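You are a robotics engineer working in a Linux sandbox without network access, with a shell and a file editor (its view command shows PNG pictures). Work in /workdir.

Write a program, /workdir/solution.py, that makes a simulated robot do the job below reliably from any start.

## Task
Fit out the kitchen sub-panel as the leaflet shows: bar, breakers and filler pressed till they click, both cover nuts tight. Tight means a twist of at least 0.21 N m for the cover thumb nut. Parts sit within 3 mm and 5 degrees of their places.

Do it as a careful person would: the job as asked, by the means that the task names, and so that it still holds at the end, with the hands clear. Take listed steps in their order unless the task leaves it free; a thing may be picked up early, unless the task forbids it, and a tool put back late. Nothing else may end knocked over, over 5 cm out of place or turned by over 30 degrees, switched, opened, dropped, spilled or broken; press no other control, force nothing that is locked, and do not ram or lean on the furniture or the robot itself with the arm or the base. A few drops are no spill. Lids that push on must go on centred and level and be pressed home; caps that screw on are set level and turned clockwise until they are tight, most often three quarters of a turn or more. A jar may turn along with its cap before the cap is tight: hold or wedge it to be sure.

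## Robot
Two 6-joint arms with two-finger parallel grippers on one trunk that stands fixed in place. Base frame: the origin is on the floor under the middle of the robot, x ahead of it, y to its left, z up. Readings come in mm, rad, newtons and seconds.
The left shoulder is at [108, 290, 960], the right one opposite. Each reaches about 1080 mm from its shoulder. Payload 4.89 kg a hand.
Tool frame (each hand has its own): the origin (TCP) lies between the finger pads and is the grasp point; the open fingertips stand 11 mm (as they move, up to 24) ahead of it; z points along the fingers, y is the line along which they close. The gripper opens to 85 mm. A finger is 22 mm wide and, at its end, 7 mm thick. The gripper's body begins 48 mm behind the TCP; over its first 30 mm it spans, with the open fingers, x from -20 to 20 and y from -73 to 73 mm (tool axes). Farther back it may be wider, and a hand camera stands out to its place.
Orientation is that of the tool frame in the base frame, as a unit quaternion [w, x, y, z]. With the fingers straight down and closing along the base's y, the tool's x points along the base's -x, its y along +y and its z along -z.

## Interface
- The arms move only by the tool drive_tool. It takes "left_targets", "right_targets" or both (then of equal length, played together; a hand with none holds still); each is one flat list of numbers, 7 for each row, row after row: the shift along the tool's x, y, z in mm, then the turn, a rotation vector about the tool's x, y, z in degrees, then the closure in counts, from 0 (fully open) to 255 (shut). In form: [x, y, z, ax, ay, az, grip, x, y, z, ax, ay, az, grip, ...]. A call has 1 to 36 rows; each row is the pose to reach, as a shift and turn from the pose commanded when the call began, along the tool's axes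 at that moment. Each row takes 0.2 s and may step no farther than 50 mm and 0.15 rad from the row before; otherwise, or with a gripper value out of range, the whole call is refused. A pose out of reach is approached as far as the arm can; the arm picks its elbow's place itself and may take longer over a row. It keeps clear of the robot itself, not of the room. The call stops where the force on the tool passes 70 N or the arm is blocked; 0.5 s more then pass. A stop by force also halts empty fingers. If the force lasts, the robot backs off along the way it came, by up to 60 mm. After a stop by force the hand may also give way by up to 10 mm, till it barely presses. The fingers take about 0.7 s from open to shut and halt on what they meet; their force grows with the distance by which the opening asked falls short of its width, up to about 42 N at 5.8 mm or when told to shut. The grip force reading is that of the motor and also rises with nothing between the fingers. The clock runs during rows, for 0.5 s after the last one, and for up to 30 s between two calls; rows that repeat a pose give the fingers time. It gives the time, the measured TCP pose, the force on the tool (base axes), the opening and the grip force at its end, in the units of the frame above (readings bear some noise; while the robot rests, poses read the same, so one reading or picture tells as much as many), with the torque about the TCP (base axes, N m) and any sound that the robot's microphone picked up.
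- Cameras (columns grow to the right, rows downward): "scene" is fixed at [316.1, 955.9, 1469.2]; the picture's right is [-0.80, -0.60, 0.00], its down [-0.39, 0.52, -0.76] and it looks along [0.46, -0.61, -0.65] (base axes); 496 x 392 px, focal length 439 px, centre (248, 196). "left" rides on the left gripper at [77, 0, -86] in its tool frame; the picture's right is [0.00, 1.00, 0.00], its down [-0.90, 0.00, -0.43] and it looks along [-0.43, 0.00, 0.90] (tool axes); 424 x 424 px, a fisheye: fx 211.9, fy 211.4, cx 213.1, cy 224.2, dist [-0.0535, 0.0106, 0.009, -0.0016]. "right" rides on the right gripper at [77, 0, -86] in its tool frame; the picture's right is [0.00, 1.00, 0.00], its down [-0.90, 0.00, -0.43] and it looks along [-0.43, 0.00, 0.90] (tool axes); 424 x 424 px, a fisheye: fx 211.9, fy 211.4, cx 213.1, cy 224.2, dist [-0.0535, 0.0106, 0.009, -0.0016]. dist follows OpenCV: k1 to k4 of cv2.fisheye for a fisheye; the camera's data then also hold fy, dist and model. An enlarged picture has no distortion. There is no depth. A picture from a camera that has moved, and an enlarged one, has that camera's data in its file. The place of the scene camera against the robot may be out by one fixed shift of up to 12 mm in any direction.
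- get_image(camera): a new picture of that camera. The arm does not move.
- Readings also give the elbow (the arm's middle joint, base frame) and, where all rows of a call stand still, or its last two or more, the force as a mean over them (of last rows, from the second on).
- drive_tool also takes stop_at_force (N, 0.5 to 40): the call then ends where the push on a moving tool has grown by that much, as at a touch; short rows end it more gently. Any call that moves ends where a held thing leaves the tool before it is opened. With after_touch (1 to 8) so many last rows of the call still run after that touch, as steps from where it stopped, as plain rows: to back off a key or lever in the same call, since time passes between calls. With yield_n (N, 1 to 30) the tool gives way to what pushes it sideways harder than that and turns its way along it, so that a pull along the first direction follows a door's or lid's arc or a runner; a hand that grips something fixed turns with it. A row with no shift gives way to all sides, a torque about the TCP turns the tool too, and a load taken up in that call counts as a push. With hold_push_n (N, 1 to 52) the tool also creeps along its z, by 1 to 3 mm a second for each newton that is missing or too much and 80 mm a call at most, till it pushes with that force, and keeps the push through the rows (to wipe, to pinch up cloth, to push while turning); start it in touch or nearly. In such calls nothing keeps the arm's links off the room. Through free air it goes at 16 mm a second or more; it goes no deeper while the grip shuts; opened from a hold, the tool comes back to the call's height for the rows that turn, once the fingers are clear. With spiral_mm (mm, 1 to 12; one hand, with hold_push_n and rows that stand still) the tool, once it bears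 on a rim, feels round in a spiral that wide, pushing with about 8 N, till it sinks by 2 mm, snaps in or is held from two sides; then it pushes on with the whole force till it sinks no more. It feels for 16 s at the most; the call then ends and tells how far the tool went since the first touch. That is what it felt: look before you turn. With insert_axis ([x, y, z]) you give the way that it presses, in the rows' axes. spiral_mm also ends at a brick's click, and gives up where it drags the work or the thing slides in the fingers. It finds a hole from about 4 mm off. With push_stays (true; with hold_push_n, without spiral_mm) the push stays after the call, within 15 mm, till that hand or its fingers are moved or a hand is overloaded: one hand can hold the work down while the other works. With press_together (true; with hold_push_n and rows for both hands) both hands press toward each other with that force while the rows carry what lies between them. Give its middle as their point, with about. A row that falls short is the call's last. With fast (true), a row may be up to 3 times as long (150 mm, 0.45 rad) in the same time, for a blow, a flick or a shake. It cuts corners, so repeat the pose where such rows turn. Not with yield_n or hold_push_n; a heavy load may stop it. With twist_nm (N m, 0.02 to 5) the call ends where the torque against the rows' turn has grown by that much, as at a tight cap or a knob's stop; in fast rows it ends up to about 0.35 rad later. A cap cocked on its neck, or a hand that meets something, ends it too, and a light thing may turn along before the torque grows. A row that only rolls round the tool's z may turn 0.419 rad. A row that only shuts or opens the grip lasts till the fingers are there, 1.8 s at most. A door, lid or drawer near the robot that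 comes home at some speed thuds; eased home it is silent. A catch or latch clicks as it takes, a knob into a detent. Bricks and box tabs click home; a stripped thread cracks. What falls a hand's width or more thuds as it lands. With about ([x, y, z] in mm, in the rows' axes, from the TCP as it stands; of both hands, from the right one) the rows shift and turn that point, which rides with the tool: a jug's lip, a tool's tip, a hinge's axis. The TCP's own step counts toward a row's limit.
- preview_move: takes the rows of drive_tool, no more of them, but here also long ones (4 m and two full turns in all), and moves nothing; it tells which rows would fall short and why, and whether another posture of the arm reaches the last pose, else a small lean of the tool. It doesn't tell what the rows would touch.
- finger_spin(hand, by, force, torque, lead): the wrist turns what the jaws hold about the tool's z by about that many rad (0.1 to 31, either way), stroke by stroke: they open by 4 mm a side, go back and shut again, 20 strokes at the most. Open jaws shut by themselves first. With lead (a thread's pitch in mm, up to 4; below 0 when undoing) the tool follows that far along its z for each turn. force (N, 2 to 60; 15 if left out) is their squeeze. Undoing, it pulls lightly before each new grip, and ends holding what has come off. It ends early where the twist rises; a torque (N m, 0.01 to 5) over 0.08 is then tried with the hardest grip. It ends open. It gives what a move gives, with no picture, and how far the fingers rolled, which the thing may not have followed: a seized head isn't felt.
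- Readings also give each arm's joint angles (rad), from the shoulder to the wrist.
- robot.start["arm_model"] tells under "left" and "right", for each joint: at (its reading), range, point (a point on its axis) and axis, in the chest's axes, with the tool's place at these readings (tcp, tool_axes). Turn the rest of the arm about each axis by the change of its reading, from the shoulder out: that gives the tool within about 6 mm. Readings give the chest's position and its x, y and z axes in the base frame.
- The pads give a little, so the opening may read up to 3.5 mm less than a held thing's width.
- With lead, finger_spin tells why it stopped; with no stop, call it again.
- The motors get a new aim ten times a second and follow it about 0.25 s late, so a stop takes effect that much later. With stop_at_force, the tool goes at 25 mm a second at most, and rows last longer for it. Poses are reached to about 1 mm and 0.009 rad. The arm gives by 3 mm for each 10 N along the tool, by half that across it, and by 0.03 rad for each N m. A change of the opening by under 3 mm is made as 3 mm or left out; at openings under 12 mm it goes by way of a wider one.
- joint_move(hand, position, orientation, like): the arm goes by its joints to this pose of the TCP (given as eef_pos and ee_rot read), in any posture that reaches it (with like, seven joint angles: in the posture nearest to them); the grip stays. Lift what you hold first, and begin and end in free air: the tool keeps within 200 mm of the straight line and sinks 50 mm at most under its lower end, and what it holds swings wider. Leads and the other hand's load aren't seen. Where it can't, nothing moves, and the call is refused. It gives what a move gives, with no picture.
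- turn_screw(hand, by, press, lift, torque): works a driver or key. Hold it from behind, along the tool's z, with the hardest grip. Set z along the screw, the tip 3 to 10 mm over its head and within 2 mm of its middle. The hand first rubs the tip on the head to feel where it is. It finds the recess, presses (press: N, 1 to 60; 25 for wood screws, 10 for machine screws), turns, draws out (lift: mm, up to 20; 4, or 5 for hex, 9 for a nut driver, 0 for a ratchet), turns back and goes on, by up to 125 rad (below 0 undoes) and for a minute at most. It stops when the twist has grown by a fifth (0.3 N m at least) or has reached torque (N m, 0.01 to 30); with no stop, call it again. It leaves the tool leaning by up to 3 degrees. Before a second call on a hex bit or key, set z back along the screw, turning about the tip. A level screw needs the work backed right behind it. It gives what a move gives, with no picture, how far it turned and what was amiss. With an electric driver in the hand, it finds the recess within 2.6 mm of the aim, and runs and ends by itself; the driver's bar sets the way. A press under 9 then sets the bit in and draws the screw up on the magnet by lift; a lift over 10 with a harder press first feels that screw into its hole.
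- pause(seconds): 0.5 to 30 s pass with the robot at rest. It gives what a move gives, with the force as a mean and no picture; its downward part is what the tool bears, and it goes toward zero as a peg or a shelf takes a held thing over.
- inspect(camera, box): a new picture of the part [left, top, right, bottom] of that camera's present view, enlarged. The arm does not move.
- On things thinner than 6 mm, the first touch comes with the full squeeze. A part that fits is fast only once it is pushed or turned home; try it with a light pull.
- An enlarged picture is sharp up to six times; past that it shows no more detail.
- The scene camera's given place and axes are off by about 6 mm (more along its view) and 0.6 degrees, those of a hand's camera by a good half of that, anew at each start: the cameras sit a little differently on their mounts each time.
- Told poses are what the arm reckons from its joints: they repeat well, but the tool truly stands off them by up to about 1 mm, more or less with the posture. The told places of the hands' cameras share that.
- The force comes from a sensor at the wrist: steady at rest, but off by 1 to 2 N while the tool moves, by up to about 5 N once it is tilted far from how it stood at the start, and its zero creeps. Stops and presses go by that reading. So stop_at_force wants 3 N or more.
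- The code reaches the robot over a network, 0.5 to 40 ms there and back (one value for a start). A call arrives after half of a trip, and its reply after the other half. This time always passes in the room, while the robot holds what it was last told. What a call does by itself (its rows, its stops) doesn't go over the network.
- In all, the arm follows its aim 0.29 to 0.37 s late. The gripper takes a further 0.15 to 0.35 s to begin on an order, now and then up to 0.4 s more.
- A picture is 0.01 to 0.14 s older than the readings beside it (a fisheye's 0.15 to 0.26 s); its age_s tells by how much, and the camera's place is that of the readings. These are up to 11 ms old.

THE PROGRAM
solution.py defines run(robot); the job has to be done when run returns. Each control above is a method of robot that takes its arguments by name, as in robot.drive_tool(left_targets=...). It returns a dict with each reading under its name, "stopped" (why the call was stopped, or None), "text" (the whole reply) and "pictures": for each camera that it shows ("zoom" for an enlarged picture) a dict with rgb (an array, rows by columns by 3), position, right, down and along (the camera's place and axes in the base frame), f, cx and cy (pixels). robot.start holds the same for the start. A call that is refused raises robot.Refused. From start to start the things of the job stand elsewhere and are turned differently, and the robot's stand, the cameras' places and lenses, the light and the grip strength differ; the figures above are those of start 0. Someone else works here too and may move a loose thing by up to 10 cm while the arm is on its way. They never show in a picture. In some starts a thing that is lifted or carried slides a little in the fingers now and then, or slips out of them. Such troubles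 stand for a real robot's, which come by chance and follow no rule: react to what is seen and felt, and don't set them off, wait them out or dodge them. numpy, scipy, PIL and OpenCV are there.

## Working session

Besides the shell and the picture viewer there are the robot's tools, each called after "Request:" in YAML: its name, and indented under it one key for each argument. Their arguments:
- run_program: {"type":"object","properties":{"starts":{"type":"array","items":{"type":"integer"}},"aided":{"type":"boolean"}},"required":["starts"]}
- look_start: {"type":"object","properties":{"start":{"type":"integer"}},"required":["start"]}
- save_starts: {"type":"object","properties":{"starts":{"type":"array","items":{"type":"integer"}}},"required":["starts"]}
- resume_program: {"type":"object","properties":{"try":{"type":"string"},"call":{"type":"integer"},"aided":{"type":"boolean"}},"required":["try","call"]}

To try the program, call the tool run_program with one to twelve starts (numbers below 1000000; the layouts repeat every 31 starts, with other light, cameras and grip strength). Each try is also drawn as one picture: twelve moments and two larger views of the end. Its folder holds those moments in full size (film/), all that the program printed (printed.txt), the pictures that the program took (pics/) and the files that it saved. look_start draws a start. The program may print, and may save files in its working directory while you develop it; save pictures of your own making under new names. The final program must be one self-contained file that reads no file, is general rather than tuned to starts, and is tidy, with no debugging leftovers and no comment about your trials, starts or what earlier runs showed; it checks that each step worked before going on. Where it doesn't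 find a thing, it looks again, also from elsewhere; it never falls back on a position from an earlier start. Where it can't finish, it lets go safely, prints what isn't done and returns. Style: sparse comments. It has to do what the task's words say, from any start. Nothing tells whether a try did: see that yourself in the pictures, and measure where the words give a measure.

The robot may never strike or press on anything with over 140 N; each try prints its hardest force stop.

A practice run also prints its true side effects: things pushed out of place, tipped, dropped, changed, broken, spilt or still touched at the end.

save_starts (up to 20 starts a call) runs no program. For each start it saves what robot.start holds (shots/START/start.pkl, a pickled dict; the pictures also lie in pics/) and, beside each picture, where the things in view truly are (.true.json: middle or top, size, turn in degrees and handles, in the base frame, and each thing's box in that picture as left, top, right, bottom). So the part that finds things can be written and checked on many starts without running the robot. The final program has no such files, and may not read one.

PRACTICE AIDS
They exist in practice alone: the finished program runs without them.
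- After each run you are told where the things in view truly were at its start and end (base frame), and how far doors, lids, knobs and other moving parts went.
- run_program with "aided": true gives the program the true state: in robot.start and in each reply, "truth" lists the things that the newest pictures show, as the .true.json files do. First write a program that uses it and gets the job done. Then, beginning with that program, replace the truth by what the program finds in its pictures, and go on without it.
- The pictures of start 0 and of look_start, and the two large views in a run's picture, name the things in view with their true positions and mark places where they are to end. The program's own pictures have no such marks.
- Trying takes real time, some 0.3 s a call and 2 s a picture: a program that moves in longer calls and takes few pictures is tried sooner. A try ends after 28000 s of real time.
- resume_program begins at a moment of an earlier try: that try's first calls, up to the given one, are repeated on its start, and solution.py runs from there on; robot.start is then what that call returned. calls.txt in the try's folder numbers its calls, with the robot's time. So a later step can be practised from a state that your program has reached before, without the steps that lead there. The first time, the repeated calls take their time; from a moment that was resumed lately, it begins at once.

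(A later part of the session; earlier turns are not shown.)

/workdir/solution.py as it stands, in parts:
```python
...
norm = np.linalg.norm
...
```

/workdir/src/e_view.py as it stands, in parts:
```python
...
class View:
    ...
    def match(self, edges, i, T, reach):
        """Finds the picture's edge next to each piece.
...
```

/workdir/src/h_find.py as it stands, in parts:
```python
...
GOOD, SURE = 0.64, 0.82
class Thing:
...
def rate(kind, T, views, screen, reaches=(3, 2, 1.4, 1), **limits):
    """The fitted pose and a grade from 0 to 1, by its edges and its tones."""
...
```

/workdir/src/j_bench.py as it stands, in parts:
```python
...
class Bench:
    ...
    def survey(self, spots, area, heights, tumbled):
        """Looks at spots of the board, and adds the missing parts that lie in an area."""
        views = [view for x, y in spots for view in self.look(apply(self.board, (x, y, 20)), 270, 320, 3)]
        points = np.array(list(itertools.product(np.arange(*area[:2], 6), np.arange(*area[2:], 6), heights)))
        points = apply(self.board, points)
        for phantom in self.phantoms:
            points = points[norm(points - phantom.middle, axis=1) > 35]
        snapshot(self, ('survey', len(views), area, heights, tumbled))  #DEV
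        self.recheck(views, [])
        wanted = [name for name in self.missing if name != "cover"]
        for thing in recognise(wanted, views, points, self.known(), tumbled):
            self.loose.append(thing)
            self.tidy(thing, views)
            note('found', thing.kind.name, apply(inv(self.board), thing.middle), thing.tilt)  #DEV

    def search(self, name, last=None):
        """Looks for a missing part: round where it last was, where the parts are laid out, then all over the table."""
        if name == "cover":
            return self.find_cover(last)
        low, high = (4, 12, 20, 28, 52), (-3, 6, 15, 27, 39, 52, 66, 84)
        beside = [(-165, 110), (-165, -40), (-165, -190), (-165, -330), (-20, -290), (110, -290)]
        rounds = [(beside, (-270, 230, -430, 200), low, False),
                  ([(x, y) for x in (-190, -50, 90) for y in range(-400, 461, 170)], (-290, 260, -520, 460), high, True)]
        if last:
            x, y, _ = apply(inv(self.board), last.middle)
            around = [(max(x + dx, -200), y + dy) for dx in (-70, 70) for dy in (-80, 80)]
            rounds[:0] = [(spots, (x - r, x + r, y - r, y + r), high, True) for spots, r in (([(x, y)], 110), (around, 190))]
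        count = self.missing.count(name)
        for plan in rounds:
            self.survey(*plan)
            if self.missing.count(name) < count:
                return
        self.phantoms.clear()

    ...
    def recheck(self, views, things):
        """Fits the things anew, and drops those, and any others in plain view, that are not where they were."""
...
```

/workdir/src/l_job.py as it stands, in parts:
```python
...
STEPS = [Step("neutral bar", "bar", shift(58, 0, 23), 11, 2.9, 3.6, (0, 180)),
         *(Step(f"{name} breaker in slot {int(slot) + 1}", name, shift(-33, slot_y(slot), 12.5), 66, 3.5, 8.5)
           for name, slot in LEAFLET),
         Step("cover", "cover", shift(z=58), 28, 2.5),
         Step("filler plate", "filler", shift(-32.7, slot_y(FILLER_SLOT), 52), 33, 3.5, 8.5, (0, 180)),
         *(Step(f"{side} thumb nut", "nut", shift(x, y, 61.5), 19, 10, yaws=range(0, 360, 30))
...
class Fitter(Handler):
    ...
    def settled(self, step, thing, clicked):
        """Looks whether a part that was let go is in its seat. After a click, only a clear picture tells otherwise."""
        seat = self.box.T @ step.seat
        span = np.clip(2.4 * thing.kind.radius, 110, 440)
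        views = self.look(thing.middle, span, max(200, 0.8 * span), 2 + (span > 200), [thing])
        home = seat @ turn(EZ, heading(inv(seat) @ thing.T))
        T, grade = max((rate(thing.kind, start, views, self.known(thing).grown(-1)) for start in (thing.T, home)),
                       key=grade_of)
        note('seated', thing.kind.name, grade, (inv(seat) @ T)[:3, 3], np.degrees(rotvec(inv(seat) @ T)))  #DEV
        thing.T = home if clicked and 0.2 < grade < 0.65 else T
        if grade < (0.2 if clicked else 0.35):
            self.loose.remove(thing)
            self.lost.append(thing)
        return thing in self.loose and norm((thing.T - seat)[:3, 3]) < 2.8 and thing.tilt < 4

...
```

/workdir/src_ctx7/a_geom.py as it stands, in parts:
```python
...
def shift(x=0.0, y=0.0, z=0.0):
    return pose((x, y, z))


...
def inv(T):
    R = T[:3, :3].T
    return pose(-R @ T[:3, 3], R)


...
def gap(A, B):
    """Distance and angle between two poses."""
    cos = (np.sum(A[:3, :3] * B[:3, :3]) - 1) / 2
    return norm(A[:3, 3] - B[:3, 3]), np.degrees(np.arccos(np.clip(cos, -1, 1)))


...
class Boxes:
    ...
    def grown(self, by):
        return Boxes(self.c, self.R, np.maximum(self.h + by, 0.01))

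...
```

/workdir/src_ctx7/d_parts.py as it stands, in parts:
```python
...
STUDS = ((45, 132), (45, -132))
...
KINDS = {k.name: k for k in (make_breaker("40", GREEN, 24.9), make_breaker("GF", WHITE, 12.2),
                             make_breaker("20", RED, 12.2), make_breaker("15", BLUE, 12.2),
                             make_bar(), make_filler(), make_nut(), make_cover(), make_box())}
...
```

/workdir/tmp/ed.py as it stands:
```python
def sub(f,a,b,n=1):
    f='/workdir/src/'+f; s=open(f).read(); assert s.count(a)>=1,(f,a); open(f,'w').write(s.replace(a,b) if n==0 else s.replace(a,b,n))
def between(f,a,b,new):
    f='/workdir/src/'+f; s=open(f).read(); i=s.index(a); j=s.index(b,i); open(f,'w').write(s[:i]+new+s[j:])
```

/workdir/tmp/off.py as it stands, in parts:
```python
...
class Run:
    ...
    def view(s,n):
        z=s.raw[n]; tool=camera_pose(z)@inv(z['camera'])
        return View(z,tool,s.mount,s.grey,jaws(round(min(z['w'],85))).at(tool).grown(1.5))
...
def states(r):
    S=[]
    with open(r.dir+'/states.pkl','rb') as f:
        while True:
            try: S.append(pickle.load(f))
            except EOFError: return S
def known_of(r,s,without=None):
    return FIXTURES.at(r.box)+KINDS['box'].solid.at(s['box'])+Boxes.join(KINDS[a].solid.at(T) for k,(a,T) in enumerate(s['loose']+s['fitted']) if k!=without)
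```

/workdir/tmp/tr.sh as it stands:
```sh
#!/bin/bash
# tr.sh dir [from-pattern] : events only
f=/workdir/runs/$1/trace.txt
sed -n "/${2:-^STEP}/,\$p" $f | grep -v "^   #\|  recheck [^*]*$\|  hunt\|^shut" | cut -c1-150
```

```bash
cd /workdir/tmp && cp -r ../src ../src_ctx8 && cat > e1.py <<'EOF'
from ed import *
sub('j_bench.py','''        self.recheck(views, [])
        wanted =''','''        self.recheck(views, [])
        self.check_studs(views)
        wanted =''')
sub('j_bench.py','''    def search(self, name, last=None):''','''    def check_studs(self, views):
        """Adds the missing nuts that have fallen onto a stud."""
        for stud in STUDS:
            place = self.box.T @ shift(*stud, 66)
            if "nut" in self.missing and all(gap(thing.T, place)[0] > 20 for thing in self.loose + self.fitted):
                T, grade = rate(KINDS["nut"], place, views, self.known().grown(-1))
                if grade > GOOD:
                    self.loose.append(Thing(KINDS["nut"], T))

    def search(self, name, last=None):''')
EOF
python3 e1.py; cat > t1.py <<'EOF'
from off import *
import glob,os
for d in sys.argv[1:]:
    r=Run(d)
    for s in states(r):
        if s['tag'][0]!='survey': continue
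        ns=[n for n in sorted(r.raw) if n<=s['n']][-s['tag'][1]:]
        views=[r.view(n) for n in ns]
        known=known_of(r,s)
        out=[]
        for stud in STUDS:
            place=s['box']@shift(*stud,66)
            T,g=rate(KINDS['nut'],place,views,known.grown(-1))
            near=any(gap(P,place)[0]<20 for a,P in s['loose']+s['fitted'])
            out.append('%.2f %s %s'%(g,'known' if near else '',(inv(s['box'])@T)[:3,3].round(1) if g>.4 else ''))
        print(d,s['n'],len(views),out,flush=True)
EOF
ls ../runs | tail -12; (for s in 100 101 105 106 107 102; do python3 t1.py 029_start$s > t1_$s.txt 2>&1 & done; wait); cat t1_*.txt
```

```text
029_start100
029_start101
029_start102
029_start103
029_start104
029_start105
029_start106
029_start107
029_start108
029_start109
029_start98
029_start99
029_start100 56 18 ['0.00  ', '0.48  [  45.1 -131.    65.3]']
029_start100 129 3 ['0.00  ', '0.12  ']
029_start100 288 3 ['0.00 known ', '0.78  [  45.4 -131.5   67.3]']
029_start100 299 3 ['0.00 known ', '0.79  [  45.1 -132.2   67.2]']
029_start101 56 18 ['0.00  ', '0.37  ']
029_start101 163 3 ['0.85  [ 45.4 132.3  67.4]', '0.00  ']
029_start101 247 3 ['0.53 known [ 45.1 131.   62.9]', '0.00  ']
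029_start101 281 3 ['0.52 known [ 44.9 131.2  62.7]', '0.00  ']
029_start102 55 18 ['0.00  ', '0.39  ']
029_start102 98 3 ['0.00  ', '0.00  ']
029_start102 206 3 ['0.00  ', '0.00  ']
029_start102 269 3 ['0.00  ', '0.45  [  46.  -132.    66.9]']
029_start102 352 3 ['0.40  [ 46.5 132.1  64.7]', '0.28  ']
029_start102 436 3 ['0.00  ', '0.37  ']
029_start102 604 3 ['0.00  ', '0.43  [  43.6 -131.6   66. ]']
029_start105 55 18 ['0.00  ', '0.45  [  44.3 -131.9   65.5]']
029_start105 620 3 ['0.19  ', '0.00  ']
029_start105 719 3 ['0.00 known ', '0.89  [  44.3 -132.5   67.4]']
029_start105 743 12 ['0.00 known ', '0.85  [  44.3 -132.6   66.8]']
029_start105 779 18 ['0.00 known ', '0.89  [  44.3 -132.8   67.1]']
029_start105 888 54 ['0.79 known [ 45.  131.7  61.3]', '0.85  [  44.2 -132.6   67.1]']
029_start105 924 18 ['0.00 known ', '0.89  [  44.3 -133.2   67.3]']
029_start105 1033 54 ['0.76 known [ 45.  131.8  61.5]', '0.84  [  44.3 -132.5   66.8]']
029_start105 1070 18 ['0.00 known ', '0.89  [  44.1 -133.    67.6]']
029_start105 1179 54 ['0.76 known [ 44.9 131.8  61.4]', '0.86  [  44.3 -132.6   67. ]']
029_start105 1224 18 ['0.00 known ', '0.88  [  43.9 -133.2   67.6]']
029_start105 1333 54 ['0.77 known [ 45.1 131.8  61.6]', '0.86  [  44.3 -132.5   66.8]']
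029_start105 1369 18 ['0.00 known ', '0.86  [  44.  -133.2   67.3]']
029_start105 1478 54 ['0.74 known [ 45.1 131.9  61.5]', '0.84  [  44.2 -132.5   66.9]']
029_start105 1523 18 ['0.00 known ', '0.87  [  44.2 -132.9   67. ]']
029_start105 1632 54 ['0.75 known [ 45.1 131.8  61.4]', '0.82  [  44.1 -132.6   66.8]']
029_start105 1668 18 ['0.00 known ', '0.88  [  44.3 -132.8   67.2]']
029_start105 1777 54 ['0.73 known [ 45.2 132.1  61.5]', '0.82  [  44.2 -132.7   66.9]']
029_start106 55 18 ['0.00  ', '0.52  [  44.1 -132.7   66.4]']
029_start106 102 3 ['0.00  ', '0.55  [  45.6 -130.2   65.5]']
029_start106 108 3 ['0.00  ', '0.00  ']
029_start106 132 12 ['0.00  ', '0.46  [  44.4 -132.2   66.4]']
029_start106 199 3 ['0.33  ', '0.39  ']
029_start106 488 3 ['0.00  ', '0.00  ']
029_start106 677 3 ['0.00  ', '0.19  ']
029_start107 55 18 ['0.00  ', '0.43  [  44.3 -133.    66.5]']
029_start107 88 3 ['0.00  ', '0.00  ']
029_start107 241 3 ['0.41  [ 44.5 130.5  67.1]', '0.00  ']
029_start107 288 3 ['0.00  ', '0.38  ']
029_start107 447 3 ['0.42  [ 44.5 130.8  67.5]', '0.47  [  45.6 -131.9   67.1]']
029_start107 513 3 ['0.00  ', '0.42  [  45.7 -132.3   65.4]']
029_start107 736 3 ['0.00  ', '0.00  ']
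```

```bash
cd /workdir/tmp && cat > e2.py <<'EOF'
from ed import *
sub('j_bench.py','''                if grade > GOOD:
                    self.loose.append(Thing(KINDS["nut"], T))''','''                if grade > 0.7:
                    self.loose.append(Thing(KINDS["nut"], T))''')
sub('l_job.py','''        return thing in self.loose and norm((thing.T - seat)[:3, 3]) < 2.8 and thing.tilt < 4''',
'''        off = (thing.T - seat)[:3, 3] * ((0.5, 0.5, 1) if clicked else 1)
        return thing in self.loose and norm(off) < 2.8 and thing.tilt < 4''')
EOF
python3 e2.py; cat > meddle.json <<'EOF'
{"110": {"p": 0.8, "n": 2, "land": 0.7, "steps": ["nut"], "state": {"only": ["cover", "nut"]}},
 "111": {"p": 0.0001, "n": 1, "land": 1.0, "steps": ["nut"], "state": {"only": ["cover", "nut"]}},
 "112": {"p": 0.0001, "n": 1, "land": 1.0, "steps": ["nut"], "state": {"only": ["cover", "nut"]}},
 "113": {"p": 0.0001, "n": 1, "land": 1.0, "steps": ["nut", "filler", "cover"], "state": {"only": ["cover", "nut", "filler"]}},
 "114": {"p": 0.8, "n": 2, "land": 0.3, "steps": ["cover", "filler", "nut"]},
 "115": {"p": 0.4, "else": 0.15, "land": 0.1, "steps": [""]}}
EOF
cd .. && python3 tmp/build.py dev && python3 -c "import ast;ast.parse(open('solution.py').read())"
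```

```text
2175 lines
```

Request:
run_program:
  starts: [110,111,112,113,114,115]

```text
start 110: the program ran to its end; ended at 1275 s after 400 calls; force stops 0; side effects: none; picture: runs/030_start110/film.png
truly, at the start (base frame, mm): sub-panel box middle [857.0, 363.0, 791.0], turned -88.0 degrees; sub-panel cover middle [801.0, 654.0, 780.0], turned 2.0 degrees; forty amp breaker middle [818.0, 6.0, 788.0], turned -88.0 degrees; ground fault breaker middle [678.0, 208.0, 766.0], turned 17.0 degrees; twenty amp breaker middle [712.0, 38.0, 788.0], turned -88.0 degrees; fifteen amp breaker middle [816.0, 81.0, 788.0], turned -88.0 degrees; ground fault breaker middle [814.0, 161.0, 788.0], turned -88.0 degrees; twenty amp breaker middle [710.0, 96.0, 788.0], turned -88.0 degrees; twenty amp breaker middle [691.0, -13.0, 766.0], turned -101.0 degrees; fifteen amp breaker middle [919.0, 150.0, 788.0], turned -88.0 degrees; neutral bar middle [671.0, 408.0, 764.0], turned -95.0 degrees; cover thumb nut middle [921.0, 75.0, 762.0], turned -88.0 degrees; filler plate middle [688.0, 518.0, 769.0], turned -88.0 degrees; cover thumb nut middle [923.0, 10.0, 762.0], turned -88.0 degrees; folded orange t-shirt middle [804.0, -231.0, 774.0], turned -89.0 degrees; folded orange t-shirt middle [813.0, -229.0, 754.0], turned -91.0 degrees
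truly, at the end (base frame, mm): sub-panel box middle [857.0, 363.0, 791.0], turned -88.0 degrees; sub-panel cover middle [857.0, 363.0, 826.0], turned -88.0 degrees; forty amp breaker middle [818.0, 6.0, 788.0], turned -88.0 degrees; ground fault breaker middle [678.0, 208.0, 766.0], turned 16.0 degrees; twenty amp breaker middle [712.0, 38.0, 788.0], turned -88.0 degrees; fifteen amp breaker middle [816.0, 81.0, 788.0], turned -88.0 degrees; ground fault breaker middle [814.0, 161.0, 788.0], turned -88.0 degrees; twenty amp breaker middle [710.0, 96.0, 788.0], turned -88.0 degrees; twenty amp breaker middle [691.0, -13.0, 766.0], turned -100.0 degrees; fifteen amp breaker middle [919.0, 150.0, 788.0], turned -88.0 degrees; neutral bar middle [670.0, 408.0, 763.0], turned -96.0 degrees; cover thumb nut middle [898.0, 496.0, 823.0], turned -87.0 degrees; filler plate middle [688.0, 518.0, 769.0], turned -88.0 degrees; cover thumb nut middle [906.0, 232.0, 823.0], turned 112.0 degrees; panel layout board middle [900.0, 364.0, 755.0], turned -88.0 degrees; sub-panel leaflet middle [1063.0, 369.0, 887.0], turned -88.0 degrees
342 s: a part slipped out of the left hand
466 s: a part slipped out of the left hand
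1041 s: a part slipped out of the left hand
1042 s: a part slipped out of the left hand

start 111: the program ran to its end; ended at 952 s after 285 calls; force stops 0; side effects: none; picture: runs/030_start111/film.png
truly, at the start (base frame, mm): sub-panel box middle [858.0, 361.0, 791.0], turned -89.0 degrees; sub-panel cover middle [808.0, 654.0, 780.0], turned 1.0 degrees; forty amp breaker middle [811.0, 6.0, 788.0], turned -89.0 degrees; ground fault breaker middle [681.0, 164.0, 766.0], turned 158.0 degrees; twenty amp breaker middle [706.0, 40.0, 788.0], turned -89.0 degrees; fifteen amp breaker middle [810.0, 81.0, 788.0], turned -89.0 degrees; ground fault breaker middle [810.0, 161.0, 788.0], turned -89.0 degrees; twenty amp breaker middle [705.0, 97.0, 788.0], turned -89.0 degrees; twenty amp breaker middle [706.0, -18.0, 788.0], turned -89.0 degrees; fifteen amp breaker middle [915.0, 147.0, 788.0], turned -89.0 degrees; neutral bar middle [680.0, 303.0, 765.0], turned -8.0 degrees; cover thumb nut middle [916.0, 72.0, 762.0], turned -89.0 degrees; filler plate middle [718.0, 465.0, 766.0], turned 134.0 degrees; cover thumb nut middle [916.0, 7.0, 762.0], turned -89.0 degrees
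truly, at the end (base frame, mm): sub-panel box middle [858.0, 361.0, 791.0], turned -89.0 degrees; sub-panel cover middle [857.0, 361.0, 826.0], turned -90.0 degrees; forty amp breaker middle [811.0, 6.0, 788.0], turned -89.0 degrees; ground fault breaker middle [681.0, 164.0, 766.0], turned 159.0 degrees; twenty amp breaker middle [706.0, 40.0, 788.0], turned -89.0 degrees; fifteen amp breaker middle [810.0, 81.0, 788.0], turned -89.0 degrees; ground fault breaker middle [810.0, 161.0, 788.0], turned -89.0 degrees; twenty amp breaker middle [705.0, 97.0, 788.0], turned -89.0 degrees; twenty amp breaker middle [706.0, -18.0, 788.0], turned -89.0 degrees; fifteen amp breaker middle [915.0, 147.0, 788.0], turned -89.0 degrees; neutral bar middle [680.0, 302.0, 764.0], turned -7.0 degrees; cover thumb nut middle [904.0, 230.0, 823.0], turned -75.0 degrees; filler plate middle [718.0, 465.0, 766.0], turned 139.0 degrees; cover thumb nut middle [901.0, 494.0, 823.0], turned 0.0 degrees; panel layout board middle [900.0, 362.0, 755.0], turned -89.0 degrees; sub-panel leaflet middle [1064.0, 363.0, 887.0], turned -89.0 degrees
349 s: a part slipped out of the left hand
718 s: a part slipped out of the left hand
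719 s: a part slipped out of the left hand

start 112: the program ran to its end; ended at 957 s after 279 calls; force stops 0; side effects: none; picture: runs/030_start112/film.png
truly, at the start (base frame, mm): sub-panel box middle [846.0, 346.0, 791.0], turned -90.0 degrees; sub-panel cover middle [799.0, 639.0, 780.0], turned 0.0 degrees; forty amp breaker middle [795.0, -9.0, 788.0], turned -90.0 degrees; ground fault breaker middle [691.0, 141.0, 788.0], turned -90.0 degrees; twenty amp breaker middle [645.0, 56.0, 766.0], turned 113.0 degrees; fifteen amp breaker middle [796.0, 66.0, 788.0], turned -90.0 degrees; ground fault breaker middle [796.0, 146.0, 788.0], turned -90.0 degrees; twenty amp breaker middle [651.0, 218.0, 766.0], turned -107.0 degrees; twenty amp breaker middle [690.0, -32.0, 788.0], turned -90.0 degrees; fifteen amp breaker middle [901.0, 131.0, 788.0], turned -90.0 degrees; neutral bar middle [694.0, 339.0, 760.0], turned 88.0 degrees; cover thumb nut middle [901.0, 56.0, 762.0], turned -90.0 degrees; filler plate middle [704.0, 491.0, 766.0], turned 145.0 degrees; cover thumb nut middle [999.0, 8.0, 762.0], turned -7.0 degrees
truly, at the end (base frame, mm): sub-panel box middle [846.0, 346.0, 791.0], turned -90.0 degrees; sub-panel cover middle [847.0, 345.0, 826.0], turned -90.0 degrees; forty amp breaker middle [795.0, -9.0, 788.0], turned -90.0 degrees; ground fault breaker middle [691.0, 141.0, 788.0], turned -90.0 degrees; twenty amp breaker middle [645.0, 56.0, 766.0], turned 113.0 degrees; fifteen amp breaker middle [796.0, 66.0, 788.0], turned -90.0 degrees; ground fault breaker middle [796.0, 146.0, 788.0], turned -90.0 degrees; twenty amp breaker middle [651.0, 218.0, 766.0], turned -107.0 degrees; twenty amp breaker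 middle [690.0, -32.0, 788.0], turned -90.0 degrees; fifteen amp breaker middle [901.0, 131.0, 788.0], turned -90.0 degrees; neutral bar middle [694.0, 339.0, 760.0], turned 88.0 degrees; cover thumb nut middle [891.0, 478.0, 823.0], turned -38.0 degrees; filler plate middle [704.0, 491.0, 766.0], turned 150.0 degrees; cover thumb nut middle [891.0, 214.0, 823.0], turned 99.0 degrees; panel layout board middle [888.0, 346.0, 755.0], turned -90.0 degrees; sub-panel leaflet middle [1052.0, 346.0, 887.0], turned -90.0 degrees
297 s: a part slipped out of the left hand
676 s: a part slipped out of the left hand

start 113: the program ran to its end; ended at 1179 s after 371 calls; force stops 0; side effects: none; picture: runs/030_start113/film.png
truly, at the start (base frame, mm): sub-panel box middle [900.0, 362.0, 791.0], turned -91.0 degrees; sub-panel cover middle [859.0, 656.0, 780.0], turned -1.0 degrees; forty amp breaker middle [844.0, 8.0, 788.0], turned -91.0 degrees; ground fault breaker middle [722.0, 208.0, 766.0], turned 130.0 degrees; twenty amp breaker middle [740.0, 45.0, 788.0], turned -91.0 degrees; fifteen amp breaker middle [845.0, 83.0, 788.0], turned -91.0 degrees; ground fault breaker middle [847.0, 163.0, 788.0], turned -91.0 degrees; twenty amp breaker middle [741.0, 103.0, 788.0], turned -91.0 degrees; twenty amp breaker middle [738.0, -12.0, 788.0], turned -91.0 degrees; fifteen amp breaker middle [951.0, 146.0, 788.0], turned -91.0 degrees; neutral bar middle [719.0, 336.0, 767.0], turned 132.0 degrees; cover thumb nut middle [950.0, 71.0, 762.0], turned -91.0 degrees; filler plate middle [713.0, 449.0, 766.0], turned -147.0 degrees; cover thumb nut middle [949.0, 6.0, 762.0], turned -91.0 degrees; folded orange t-shirt middle [854.0, -231.0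, 774.0], turned -89.0 degrees; folded orange t-shirt middle [863.0, -229.0, 754.0], turned -91.0 degrees
truly, at the end (base frame, mm): sub-panel box middle [900.0, 362.0, 791.0], turned -91.0 degrees; sub-panel cover middle [900.0, 362.0, 826.0], turned -91.0 degrees; forty amp breaker middle [844.0, 8.0, 788.0], turned -91.0 degrees; ground fault breaker middle [722.0, 208.0, 766.0], turned 130.0 degrees; twenty amp breaker middle [739.0, 45.0, 788.0], turned -91.0 degrees; fifteen amp breaker middle [845.0, 83.0, 788.0], turned -91.0 degrees; ground fault breaker middle [847.0, 163.0, 788.0], turned -91.0 degrees; twenty amp breaker middle [741.0, 103.0, 788.0], turned -91.0 degrees; twenty amp breaker middle [738.0, -12.0, 788.0], turned -91.0 degrees; fifteen amp breaker middle [951.0, 146.0, 788.0], turned -91.0 degrees; neutral bar middle [718.0, 336.0, 767.0], turned 131.0 degrees; cover thumb nut middle [947.0, 493.0, 823.0], turned 7.0 degrees; filler plate middle [866.0, 325.0, 821.0], turned -91.0 degrees; cover thumb nut middle [942.0, 230.0, 823.0], turned 67.0 degrees; panel layout board middle [943.0, 362.0, 755.0], turned -91.0 degrees; sub-panel leaflet middle [1106.0, 359.0, 887.0], turned -91.0 degrees
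208 s: a part slipped out of the left hand
385 s: a part slipped out of the left hand
568 s: a part slipped out of the left hand
913 s: a part slipped out of the left hand

start 114: the program ran to its end; ended at 3372 s after 1416 calls; force stops 0; side effects: none; picture: runs/030_start114/film.png
truly, at the start (base frame, mm): sub-panel box middle [846.0, 346.0, 791.0], turned -90.0 degrees; sub-panel cover middle [799.0, 639.0, 780.0], turned 0.0 degrees; forty amp breaker middle [666.0, 200.0, 779.0], turned 104.0 degrees; ground fault breaker middle [624.0, 303.0, 766.0], turned 175.0 degrees; twenty amp breaker middle [653.0, 16.0, 766.0], turned 61.0 degrees; fifteen amp breaker middle [796.0, 66.0, 788.0], turned -90.0 degrees; ground fault breaker middle [796.0, 146.0, 788.0], turned -90.0 degrees; twenty amp breaker middle [701.0, 113.0, 766.0], turned 106.0 degrees; twenty amp breaker middle [690.0, -32.0, 788.0], turned -90.0 degrees; fifteen amp breaker middle [901.0, 131.0, 788.0], turned -90.0 degrees; neutral bar middle [676.0, 316.0, 772.0], turned -90.0 degrees; cover thumb nut middle [901.0, 56.0, 762.0], turned -90.0 degrees; filler plate middle [711.0, 493.0, 766.0], turned 179.0 degrees; cover thumb nut middle [900.0, -9.0, 762.0], turned -90.0 degrees
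truly, at the end (base frame, mm): sub-panel box middle [846.0, 346.0, 791.0], turned -90.0 degrees; sub-panel cover middle [846.0, 346.0, 826.0], turned -90.0 degrees; forty amp breaker middle [813.0, 447.0, 801.0], turned -90.0 degrees; ground fault breaker middle [813.0, 333.0, 801.0], turned -90.0 degrees; twenty amp breaker middle [813.0, 257.0, 801.0], turned -90.0 degrees; fifteen amp breaker middle [813.0, 358.0, 801.0], turned -90.0 degrees; ground fault breaker middle [813.0, 409.0, 801.0], turned -90.0 degrees; twenty amp breaker middle [813.0, 282.0, 801.0], turned -90.0 degrees; twenty amp breaker middle [813.0, 384.0, 801.0], turned -90.0 degrees; fifteen amp breaker middle [813.0, 231.0, 801.0], turned -90.0 degrees; neutral bar middle [904.0, 346.0, 786.0], turned 90.0 degrees; cover thumb nut middle [901.0, 56.0, 762.0], turned -90.0 degrees; filler plate middle [812.0, 308.0, 822.0], turned -90.0 degrees; cover thumb nut middle [901.0, -9.0, 762.0], turned -90.0 degrees
1049 s: a part slipped out of the left hand
1305 s: a part slipped out of the left hand
1450 s: a part slipped out of the left hand
2634 s: the filler was not found
3372 s: the filler was not found
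Not done: filler plate, left thumb nut, right thumb nut

start 115: the program ran to its end; ended at 3407 s after 1351 calls; force stops 0; side effects: none; picture: runs/030_start115/film.png
truly, at the start (base frame, mm): sub-panel box middle [846.0, 346.0, 791.0], turned -90.0 degrees; sub-panel cover middle [799.0, 639.0, 780.0], turned 0.0 degrees; forty amp breaker middle [795.0, -9.0, 788.0], turned -90.0 degrees; ground fault breaker middle [648.0, 231.0, 766.0], turned -117.0 degrees; twenty amp breaker middle [691.0, 26.0, 788.0], turned -90.0 degrees; fifteen amp breaker middle [796.0, 66.0, 788.0], turned -90.0 degrees; ground fault breaker middle [998.0, 5.0, 766.0], turned 2.0 degrees; twenty amp breaker middle [691.0, 83.0, 788.0], turned -90.0 degrees; twenty amp breaker middle [690.0, -32.0, 788.0], turned -90.0 degrees; fifteen amp breaker middle [901.0, 131.0, 788.0], turned -90.0 degrees; neutral bar middle [647.0, 374.0, 760.0], turned 71.0 degrees; cover thumb nut middle [677.0, 128.0, 762.0], turned 106.0 degrees; filler plate middle [653.0, 469.0, 766.0], turned 153.0 degrees; cover thumb nut middle [606.0, 21.0, 758.0], turned -59.0 degrees; folded orange t-shirt middle [804.0, -231.0, 774.0], turned -89.0 degrees; folded orange t-shirt middle [813.0, -229.0, 754.0], turned -91.0 degrees
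truly, at the end (base frame, mm): sub-panel box middle [845.0, 345.0, 791.0], turned -90.0 degrees; sub-panel cover middle [846.0, 345.0, 826.0], turned -90.0 degrees; forty amp breaker middle [813.0, 447.0, 801.0], turned -90.0 degrees; ground fault breaker middle [813.0, 409.0, 801.0], turned -90.0 degrees; twenty amp breaker middle [813.0, 384.0, 801.0], turned -90.0 degrees; fifteen amp breaker middle [812.0, 358.0, 801.0], turned -90.0 degrees; ground fault breaker middle [812.0, 333.0, 801.0], turned -90.0 degrees; twenty amp breaker middle [812.0, 282.0, 801.0], turned -90.0 degrees; twenty amp breaker middle [812.0, 257.0, 801.0], turned -90.0 degrees; fifteen amp breaker middle [812.0, 231.0, 801.0], turned -90.0 degrees; neutral bar middle [903.0, 345.0, 786.0], turned 90.0 degrees; cover thumb nut middle [891.0, 477.0, 823.0], turned 78.0 degrees; filler plate middle [813.0, 307.0, 821.0], turned -90.0 degrees; cover thumb nut middle [890.0, 213.0, 823.0], turned -165.0 degrees; sub-panel leaflet middle [1051.0, 346.0, 887.0], turned -90.0 degrees; panel layout board middle [888.0, 346.0, 755.0], turned -90.0 degrees
188 s: a part slipped out of the left hand
470 s: a part slipped out of the left hand
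608 s: a part slipped out of the left hand
823 s: a part slipped out of the left hand
1015 s: a part slipped out of the left hand
1178 s: a part slipped out of the left hand
1250 s: a part slipped out of the left hand
1505 s: a part slipped out of the left hand
1646 s: a part slipped out of the left hand
1820 s: a part slipped out of the left hand
2095 s: a part slipped out of the left hand
2181 s: a part slipped out of the left hand
2360 s: a part slipped out of the left hand
2643 s: a part slipped out of the left hand
3024 s: a part slipped out of the left hand
```

```bash
cd /workdir && tmp/tr.sh 030_start114 "STEP filler" | head -60; grep -n "hunt" runs/030_start114/trace.txt | sed -n '1,400p' | awk -F: '$1>1000' | head -40
```

```text
STEP filler plate
  recheck filler 0.91 0.94 0.80 *
MOVE filler [-134.17  146.68   12.1 ] tilt 90.00 w 16.00 30 slope 0.00  [-100.  -325.    12.1] 90.00
  hover 0.84 0.45 0.09
  sight filler 0.87 [-0.22 -0.01  0.83]
  watch 0.83
  recheck filler 0.85 0.80 0.73 *
MOVE filler [-100.06 -325.07   12.1 ] tilt 90.00 w 16.00 30 slope 30.00  [-100. -325.   15.] 0.00
  hover 0.81 0.44 0.28
  sight filler 0.20 [ 0.57  0.   -0.51]
  watch 0.18
  recheck filler 0.79 1.60 0.68 *
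MOVE filler [-100.96 -323.81   15.  ] tilt 0.00 w 16 30 slope 0.00 
  hover 0.83 0.33 0.17
  sight filler 0.88 [-0.36 -0.01  0.93]
DROP filler plate 21 28 {}
TROUBLE a part slipped out of the left hand
  box [-0.02 -0.16  0.  ] 0.05 0.82
found filler [-28.61 -36.39  79.2 ] 37.46
  recheck filler 0.87 0.46 0.87 *
MOVE filler [-28.72 -36.3   78.72] tilt 37.88 w 16.00 30 slope 23.10  [-100. -325.   15.] 0.00
  hover 0.82 0.75 0.32
  sight filler 0.33 [-0.15 -0.    0.15]
  watch 0.66
SLIDE filler 0.81 [-0.48 -0.01  1.5 ] 2.04 down [-0.26 -0.    0.97]
  recheck filler 0.82 0.63 0.64 *
MOVE filler [ -99.96 -324.55   15.  ] tilt 0.00 w 16 30 slope 0.00 
  hover 0.81 0.40 0.07
  sight filler 0.88 [-0.19 -0.01  0.52]
DROP filler plate 22 28 {}
TROUBLE a part slipped out of the left hand
  box [-0.09  0.01  0.  ] -0.03 0.78
TROUBLE the filler was not found
  box [ 0.1  -0.16  0.  ] 0.13 0.79
TROUBLE the filler was not found
1014:  hunt [704. 780. 762.]
1015:  hunt [681. 778. 762.]
1016:  hunt [751. 783. 761.]
1017:  hunt [727. 780. 762.]
1018:  hunt [775. 785. 761.]
1019:  hunt [635. 776. 760.]
1020:  hunt [664. 783. 762.]
1021:  hunt [626. 773. 758.]
1022:  hunt [641. 783. 760.]
1023:  hunt [601.  76. 812.]
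1024:  hunt [603. 107. 789.]
1025:  hunt [ 976. -107.  804.]
1054:  hunt [621. -72. 768.]
1055:  hunt [609. -21. 773.]
1056:  hunt [684. -74. 761.]
1057:  hunt [609. 167. 771.]
1058:  hunt [835. -72. 761.]
1059:  hunt [643. -74. 765.]
1060:  hunt [862. -71. 762.]
1061:  hunt [706. -73. 761.]
1120:  hunt [751. 783. 761.]
1121:  hunt [768. 785. 761.]
1122:  hunt [669. 778. 762.]
1123:  hunt [728. 781. 762.]
1124:  hunt [693. 778. 762.]
1125:  hunt [600.  76. 811.]
1126:  hunt [603. 109. 788.]
1127:  hunt [625. 773. 758.]
1128:  hunt [ 976. -107.  804.]
1129:  hunt [ 978. -161.  805.]
1130:  hunt [ 981. -141.  804.]
1131:  hunt [603. 122. 791.]
1153:  hunt [621. -72. 768.]
1154:  hunt [609. -22. 774.]
1155:  hunt [609. 167. 772.]
1156:  hunt [857. -71. 762.]
1157:  hunt [689. -74. 761.]
1158:  hunt [633. -74. 765.]
1159:  hunt [650. -74. 764.]
1160:  hunt [829. -72. 761.]
```

```bash
cd /workdir && grep -n -B8 -A8 "TROUBLE" runs/030_start111/trace.txt | cut -c1-220 | tail -60
```

```text
139-  sight nut 0.79 [ 0.97 -0.07 -1.  ]
140-   #133 drive l4 t336  [766.1, 604.5, 788.5] F [-0.8, -0.2, -0.2] w 27.70 38.70  
141-   #134 drive l10 t338  [765.3, 604.3, 862.4] F [-1.6, 0.1, -0.2] w 27.70 38.60  
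142-   #135 drive l8 t341  [902.2, 493.1, 882.9] F [-0.7, -0.1, 0.0] w 27.70 38.30  
143-  watch 0.77
144-   #137 drive l5 t343 {'stop_at_force': 10} [902.1, 493.2, 863.8] F [-0.5, -0.9, 0.0] w 27.70 38.80  
145-DROP left thumb nut 10 24 {'stop_at_force': 5}
146-   #138 drive l20 t349 {'stop_at_force': 5} [902.0, 493.6, 852.4] F [-0.6, -1.4, 1.0] w 27.70 43.80 STOP sim: the held thing left the tool 
147:TROUBLE a part slipped out of the left hand
148-   #139 drive l4 t350  [902.2, 493.8, 858.4] F [-1.0, -0.7, 0.7] w 27.70 43.40  
149-   #140 drive l8 t353  [902.0, 493.5, 923.3] F [-0.3, -0.7, 0.3] w 27.70 44.20  
150-   #141 drive l12 t356  [755.2, 605.0, 872.9] F [-1.3, 0.1, 0.3] w 27.70 43.80  
151-  watch 0.19
152-SLIDE nut 0.82 [ 0.24 -0.07  2.36] 0.00 down [-0. -0.  1.]
153-   #143 drive l4 t358  [756.0, 606.2, 875.5] F [-1.2, -0.9, -0.2] w 27.70 44.40  
154-   #144 drive l24 t363 {'stop_at_force': 4} [755.8, 605.6, 786.0] F [-0.9, -0.4, 0.7] w 27.70 43.70  
155-   #145 drive l7 t364 {'stop_at_force': 3} [755.7, 605.6, 785.4] F [-0.7, -0.2, 1.0] w 27.70 44.60 STOP stopped in row 4 (left hand): force got 
--
248-  sight nut 0.83 [ 0.61 -0.05 -0.94]
249-   #237 drive l4 t706  [766.7, 605.1, 788.6] F [-1.1, -0.4, -1.4] w 28.00 44.20  
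250-   #238 drive l10 t708  [766.9, 605.4, 862.7] F [-0.6, -0.2, -0.4] w 28.00 43.60  
251-   #239 drive l17 t712  [904.7, 229.3, 882.4] F [-0.8, 0.2, -0.2] w 28.00 44.30  
252-  watch 0.75
253-   #241 drive l5 t715 {'stop_at_force': 10} [904.8, 229.2, 863.1] F [-1.3, 0.1, -0.6] w 28.00 43.30  
254-DROP right thumb nut 4 24 {'stop_at_force': 5}
255-   #242 drive l14 t718 {'stop_at_force': 5} [904.9, 229.0, 860.5] F [-2.0, -0.7, 3.9] w 0.00 34.00 STOP sim: the held thing left the tool 
256:TROUBLE a part slipped out of the left hand
257-   #243 drive l4 t719  [905.2, 229.6, 863.6] F [-0.9, 0.3, -0.3] w 0.00 35.60 STOP stopped in row 3 (left hand): the held thing left the tool; the commanded pose is now the measured one 
258:TROUBLE a part slipped out of the left hand
259-   #244 drive l4 t721  [905.2, 229.4, 869.6] F [-1.0, -0.6, 0.1] w 0.00 35.10  
260-   #245 drive l1 t722  [905.2, 229.4, 869.6] F [-1.2, -0.6, 0.1] w 30.00 0.00  
261-   #246 drive l7 t724  [905.1, 229.5, 923.9] F [-1.1, 0.1, 0.3] w 30.00 0.00  
262-   #247 drive l16 t728  [901.3, 499.3, 931.4] F [-0.9, 0.1, -0.5] w 30.00 0.10  
263-   #249 drive l11 t731  [901.4, 597.7, 877.7] F [-0.2, -0.8, 0.4] w 30.00 0.10  
264-   #251 drive l10 t734  [887.1, 316.0, 896.5] F [0.1, -1.6, 0.0] w 30.00 0.10  
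265-   #253 drive l16 t738  [906.6, 233.8, 931.4] F [-1.6, 0.5, 0.0] w 30.00 0.00  
266-  box [-0.09  0.42 -0.  ] 0.14 0.79
```

```bash
cd /workdir && grep -h "^seated filler" runs/0{28,29,30}_*/trace.txt | cut -c1-100 | head -40; grep -h "^seated bar" runs/0{28,29,30}_*/trace.txt | awk '{print $3}' | sort | tr '\n' ' '; cd tmp; cat > t2.py <<'EOF'
from off import *
for d in sys.argv[1:]:
    r=Run(d)
    for s in states(r):
        if s['tag'][0]!='survey' or s['tag'][1]>12: continue
        ns=[n for n in sorted(r.raw) if n<=s['n']][-s['tag'][1]:]
        views=[r.view(n) for n in ns]
        known=known_of(r,s)
        last=0; title=None
        for l in r.lines:
            m=re.match(r'   #(\d+)',l)
            if m:
                if int(m[1])>s['n']: break
            elif l.startswith('STEP'): title=l[5:]
        step=[t for t in STEPS if t.title==title]
        if not step or title=='cover': continue
        step=step[0]; seat=s['box']@step.seat
        out=[]
        for z in (1,5):
            T,g=rate(KINDS[step.name],seat@shift(z=z),views,known.grown(-1))
            out.append('%.2f %s'%(g,(inv(seat)@T)[:3,3].round(1) if g>.4 else ''))
        print(d,s['n'],len(views),title,out,flush=True)
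EOF
nproc; (for s in 029_start{102,103,104,105,106,107} 030_start{110,111,112,113,114,115}; do echo $s; done | xargs -P 4 -I{} sh -c 'python3 t2.py {} > t2_{}.txt 2>&1'); cat t2_*.txt
```

```text
seated filler 0.83 [0.06 1.   0.64] [ 2.08 -0.06 -0.17]
seated filler 0.79 [-0.34  0.55 -0.41] [ -0.71  -3.05 179.51]
seated filler 0.87 [ 0.18 -0.01  0.95] [  -1.53   -1.4  -179.74]
seated filler 0.84 [ 1.26 -0.05 -0.26] [ 1.05 -0.97  0.37]
seated filler 0.82 [ 0.06 -0.03 -0.28] [-1.09 -0.24 -0.35]
seated filler 0.85 [ 0.51 -0.73  0.69] [-1.89  0.99  0.29]
seated filler 0.84 [ 0.65 -0.8   0.38] [ -0.78   2.24 179.66]
seated filler 0.82 [ 0.13  0.71 -0.01] [ 1.19  0.84 -0.01]
seated filler 0.83 [ 0.17 -0.37  0.8 ] [  -1.81   -2.33 -179.51]
seated filler 0.86 [ 0.5  -0.57  0.34] [  -0.5    -2.75 -179.67]
seated filler 0.84 [ 0.27 -0.55  0.66] [  -1.21   -2.46 -179.53]
seated filler 0.85 [ 0.22 -0.91  0.67] [  -1.53   -2.03 -179.62]
seated filler 0.81 [-0.24 -0.05  0.12] [-1.23  1.38 -0.12]
seated filler 0.82 [0.38 0.17 0.33] [-0.1   1.01 -0.79]
seated filler 0.86 [ 0.32 -0.11 -0.49] [-1.11 -0.53 -0.83]
seated filler 0.85 [ 0.02 -0.29  0.14] [  1.59   1.81 179.84]
seated filler 0.81 [-0.68  0.02  0.69] [   0.54    1.69 -179.85]
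seated filler 0.80 [ 0.4  -0.25  0.37] [  -1.63    0.83 -179.83]
seated filler 0.86 [ 0.11 -0.59  0.01] [-1.66  1.45  0.44]
seated filler 0.80 [ 0.43 -1.06  0.18] [   0.13   -2.82 -179.98]
seated filler 0.84 [-0.7   0.72 -0.24] [ 1.78 -0.34  0.19]
seated filler 0.81 [1.98 0.24 0.07] [ 0.48 -0.49  0.5 ]
seated filler 0.85 [-0.32 -0.15 -0.92] [-0.23 -0.03 -0.31]
seated filler 0.87 [ 0.33 -0.64 -0.3 ] [  -1.96   -2.9  -179.59]
0.75 0.79 0.79 0.84 0.86 0.86 0.86 0.87 0.87 0.87 0.87 0.87 0.87 0.87 0.89 0.89 0.90 0.91 0.93 0.93 0.93 0.93 0.94 0.95 2
029_start102 98 3 neutral bar ['0.00 ', '0.00 ']
029_start102 206 3 40 breaker in slot 1 ['0.00 ', '0.00 ']
029_start102 269 3 GF breaker in slot 3 ['0.00 ', '0.02 ']
029_start102 352 3 20 breaker in slot 4 ['0.00 ', '0.01 ']
029_start102 436 3 15 breaker in slot 5 ['0.11 ', '0.13 ']
029_start102 604 3 20 breaker in slot 8 ['0.00 ', '0.01 ']
029_start103 151 3 40 breaker in slot 1 ['0.01 ', '0.03 ']
029_start103 335 3 GF breaker in slot 6 ['0.86 [-0.3  0.7  0.1]', '0.62 [-0.7  1.   2.8]']
029_start103 384 3 20 breaker in slot 8 ['0.00 ', '0.00 ']
029_start103 417 3 20 breaker in slot 8 ['0.00 ', '0.00 ']
029_start103 449 3 20 breaker in slot 8 ['0.00 ', '0.00 ']
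029_start103 512 3 20 breaker in slot 9 ['0.11 ', '0.11 ']
029_start103 782 3 right thumb nut ['0.00 ', '0.00 ']
029_start104 152 3 40 breaker in slot 1 ['0.16 ', '0.19 ']
029_start104 219 3 GF breaker in slot 3 ['0.75 [0.3 0.3 2.1]', '0.77 [-0.2  0.5  2.3]']
029_start104 344 3 GF breaker in slot 6 ['0.79 [0.3 0.8 1.9]', '0.79 [0.2 0.8 2.4]']
029_start104 395 3 20 breaker in slot 8 ['0.78 [0.5 0.  2.2]', '0.79 [0.5 0.1 2.5]']
029_start104 461 3 20 breaker in slot 9 ['0.26 ', '0.26 ']
029_start105 620 3 left thumb nut ['0.16 ', '0.18 ']
029_start105 719 3 right thumb nut ['0.79 [-0.6 -0.4  5. ]', '0.89 [-0.7 -0.5  5.9]']
029_start105 743 12 right thumb nut ['0.80 [-0.7 -0.5  4.7]', '0.84 [-0.6 -0.6  5.3]']
029_start106 102 3 neutral bar ['0.42 [0.3 0.1 1.9]', '0.30 ']
029_start106 108 3 neutral bar ['0.00 ', '0.00 ']
029_start106 132 12 neutral bar ['0.18 ', '0.20 ']
029_start106 199 3 neutral bar ['0.88 [0.7 0.2 0.1]', '0.59 [0.1 0.2 5.2]']
029_start106 488 3 20 breaker in slot 9 ['0.00 ', '0.00 ']
029_start106 677 3 filler plate ['0.00 ', '0.00 ']
029_start107 88 3 neutral bar ['0.00 ', '0.00 ']
029_start107 241 3 GF breaker in slot 3 ['0.82 [0.3 0.8 1.1]', '0.81 [0.4 0.7 1.4]']
029_start107 288 3 20 breaker in slot 4 ['0.00 ', '0.00 ']
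029_start107 447 3 GF breaker in slot 6 ['0.81 [0.2 0.1 0.9]', '0.78 [0.5 0.3 1.4]']
029_start107 513 3 20 breaker in slot 8 ['0.11 ', '0.11 ']
029_start107 736 3 filler plate ['0.33 ', '0.32 ']
030_start110 208 3 left thumb nut ['0.33 ', '0.30 ']
030_start110 377 3 right thumb nut ['0.85 [-0. -0.  5.]', '0.87 [-0.  -0.3  5.1]']
030_start111 260 3 right thumb nut ['0.87 [-0.7 -0.1  5.2]', '0.89 [-0.7 -0.3  5.6]']
030_start113 174 3 filler plate ['0.77 [-0.2  0.1  0.9]', '0.64 [-0.7 -0.7  2.7]']
030_start113 247 3 left thumb nut ['0.85 [-0.3  0.2  4.6]', '0.85 [-0.3  0.5  4.8]']
030_start114 587 3 filler plate ['0.47 [-0.1 -0.3  2.5]', '0.45 [-0.2  0.1  5. ]']
030_start114 646 3 filler plate ['0.71 [-1.3 -0.5  1.7]', '0.66 [-0.4 -0.9  4.3]']
030_start114 671 12 filler plate ['0.65 [-0.7 -0.5  1.4]', '0.59 [0.2 0.2 4.5]']
030_start115 88 3 neutral bar ['0.60 [2.4 0.  2.7]', '0.57 [-2.  -1.9  4.6]']
030_start115 212 3 GF breaker in slot 3 ['0.03 ', '0.00 ']
030_start115 276 3 20 breaker in slot 4 ['0.00 ', '0.00 ']
030_start115 361 3 15 breaker in slot 5 ['0.01 ', '0.01 ']
030_start115 445 3 GF breaker in slot 6 ['0.04 ', '0.02 ']
030_start115 518 3 GF breaker in slot 6 ['0.18 ', '0.19 ']
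030_start115 550 3 GF breaker in slot 6 ['0.00 ', '0.00 ']
030_start115 659 3 20 breaker in slot 8 ['0.00 ', '0.00 ']
030_start115 711 3 20 breaker in slot 8 ['0.00 ', '0.00 ']
030_start115 790 3 20 breaker in slot 8 ['0.10 ', '0.10 ']
030_start115 915 3 20 breaker in slot 9 ['0.00 ', '0.00 ']
030_start115 950 3 20 breaker in slot 9 ['0.21 ', '0.45 [ 0.5 -0.1  7. ]']
030_start115 1032 3 15 breaker in slot 10 ['0.00 ', '0.00 ']
030_start115 1156 3 filler plate ['0.00 ', '0.00 ']
030_start115 1258 3 right thumb nut ['0.00 ', '0.00 ']
```

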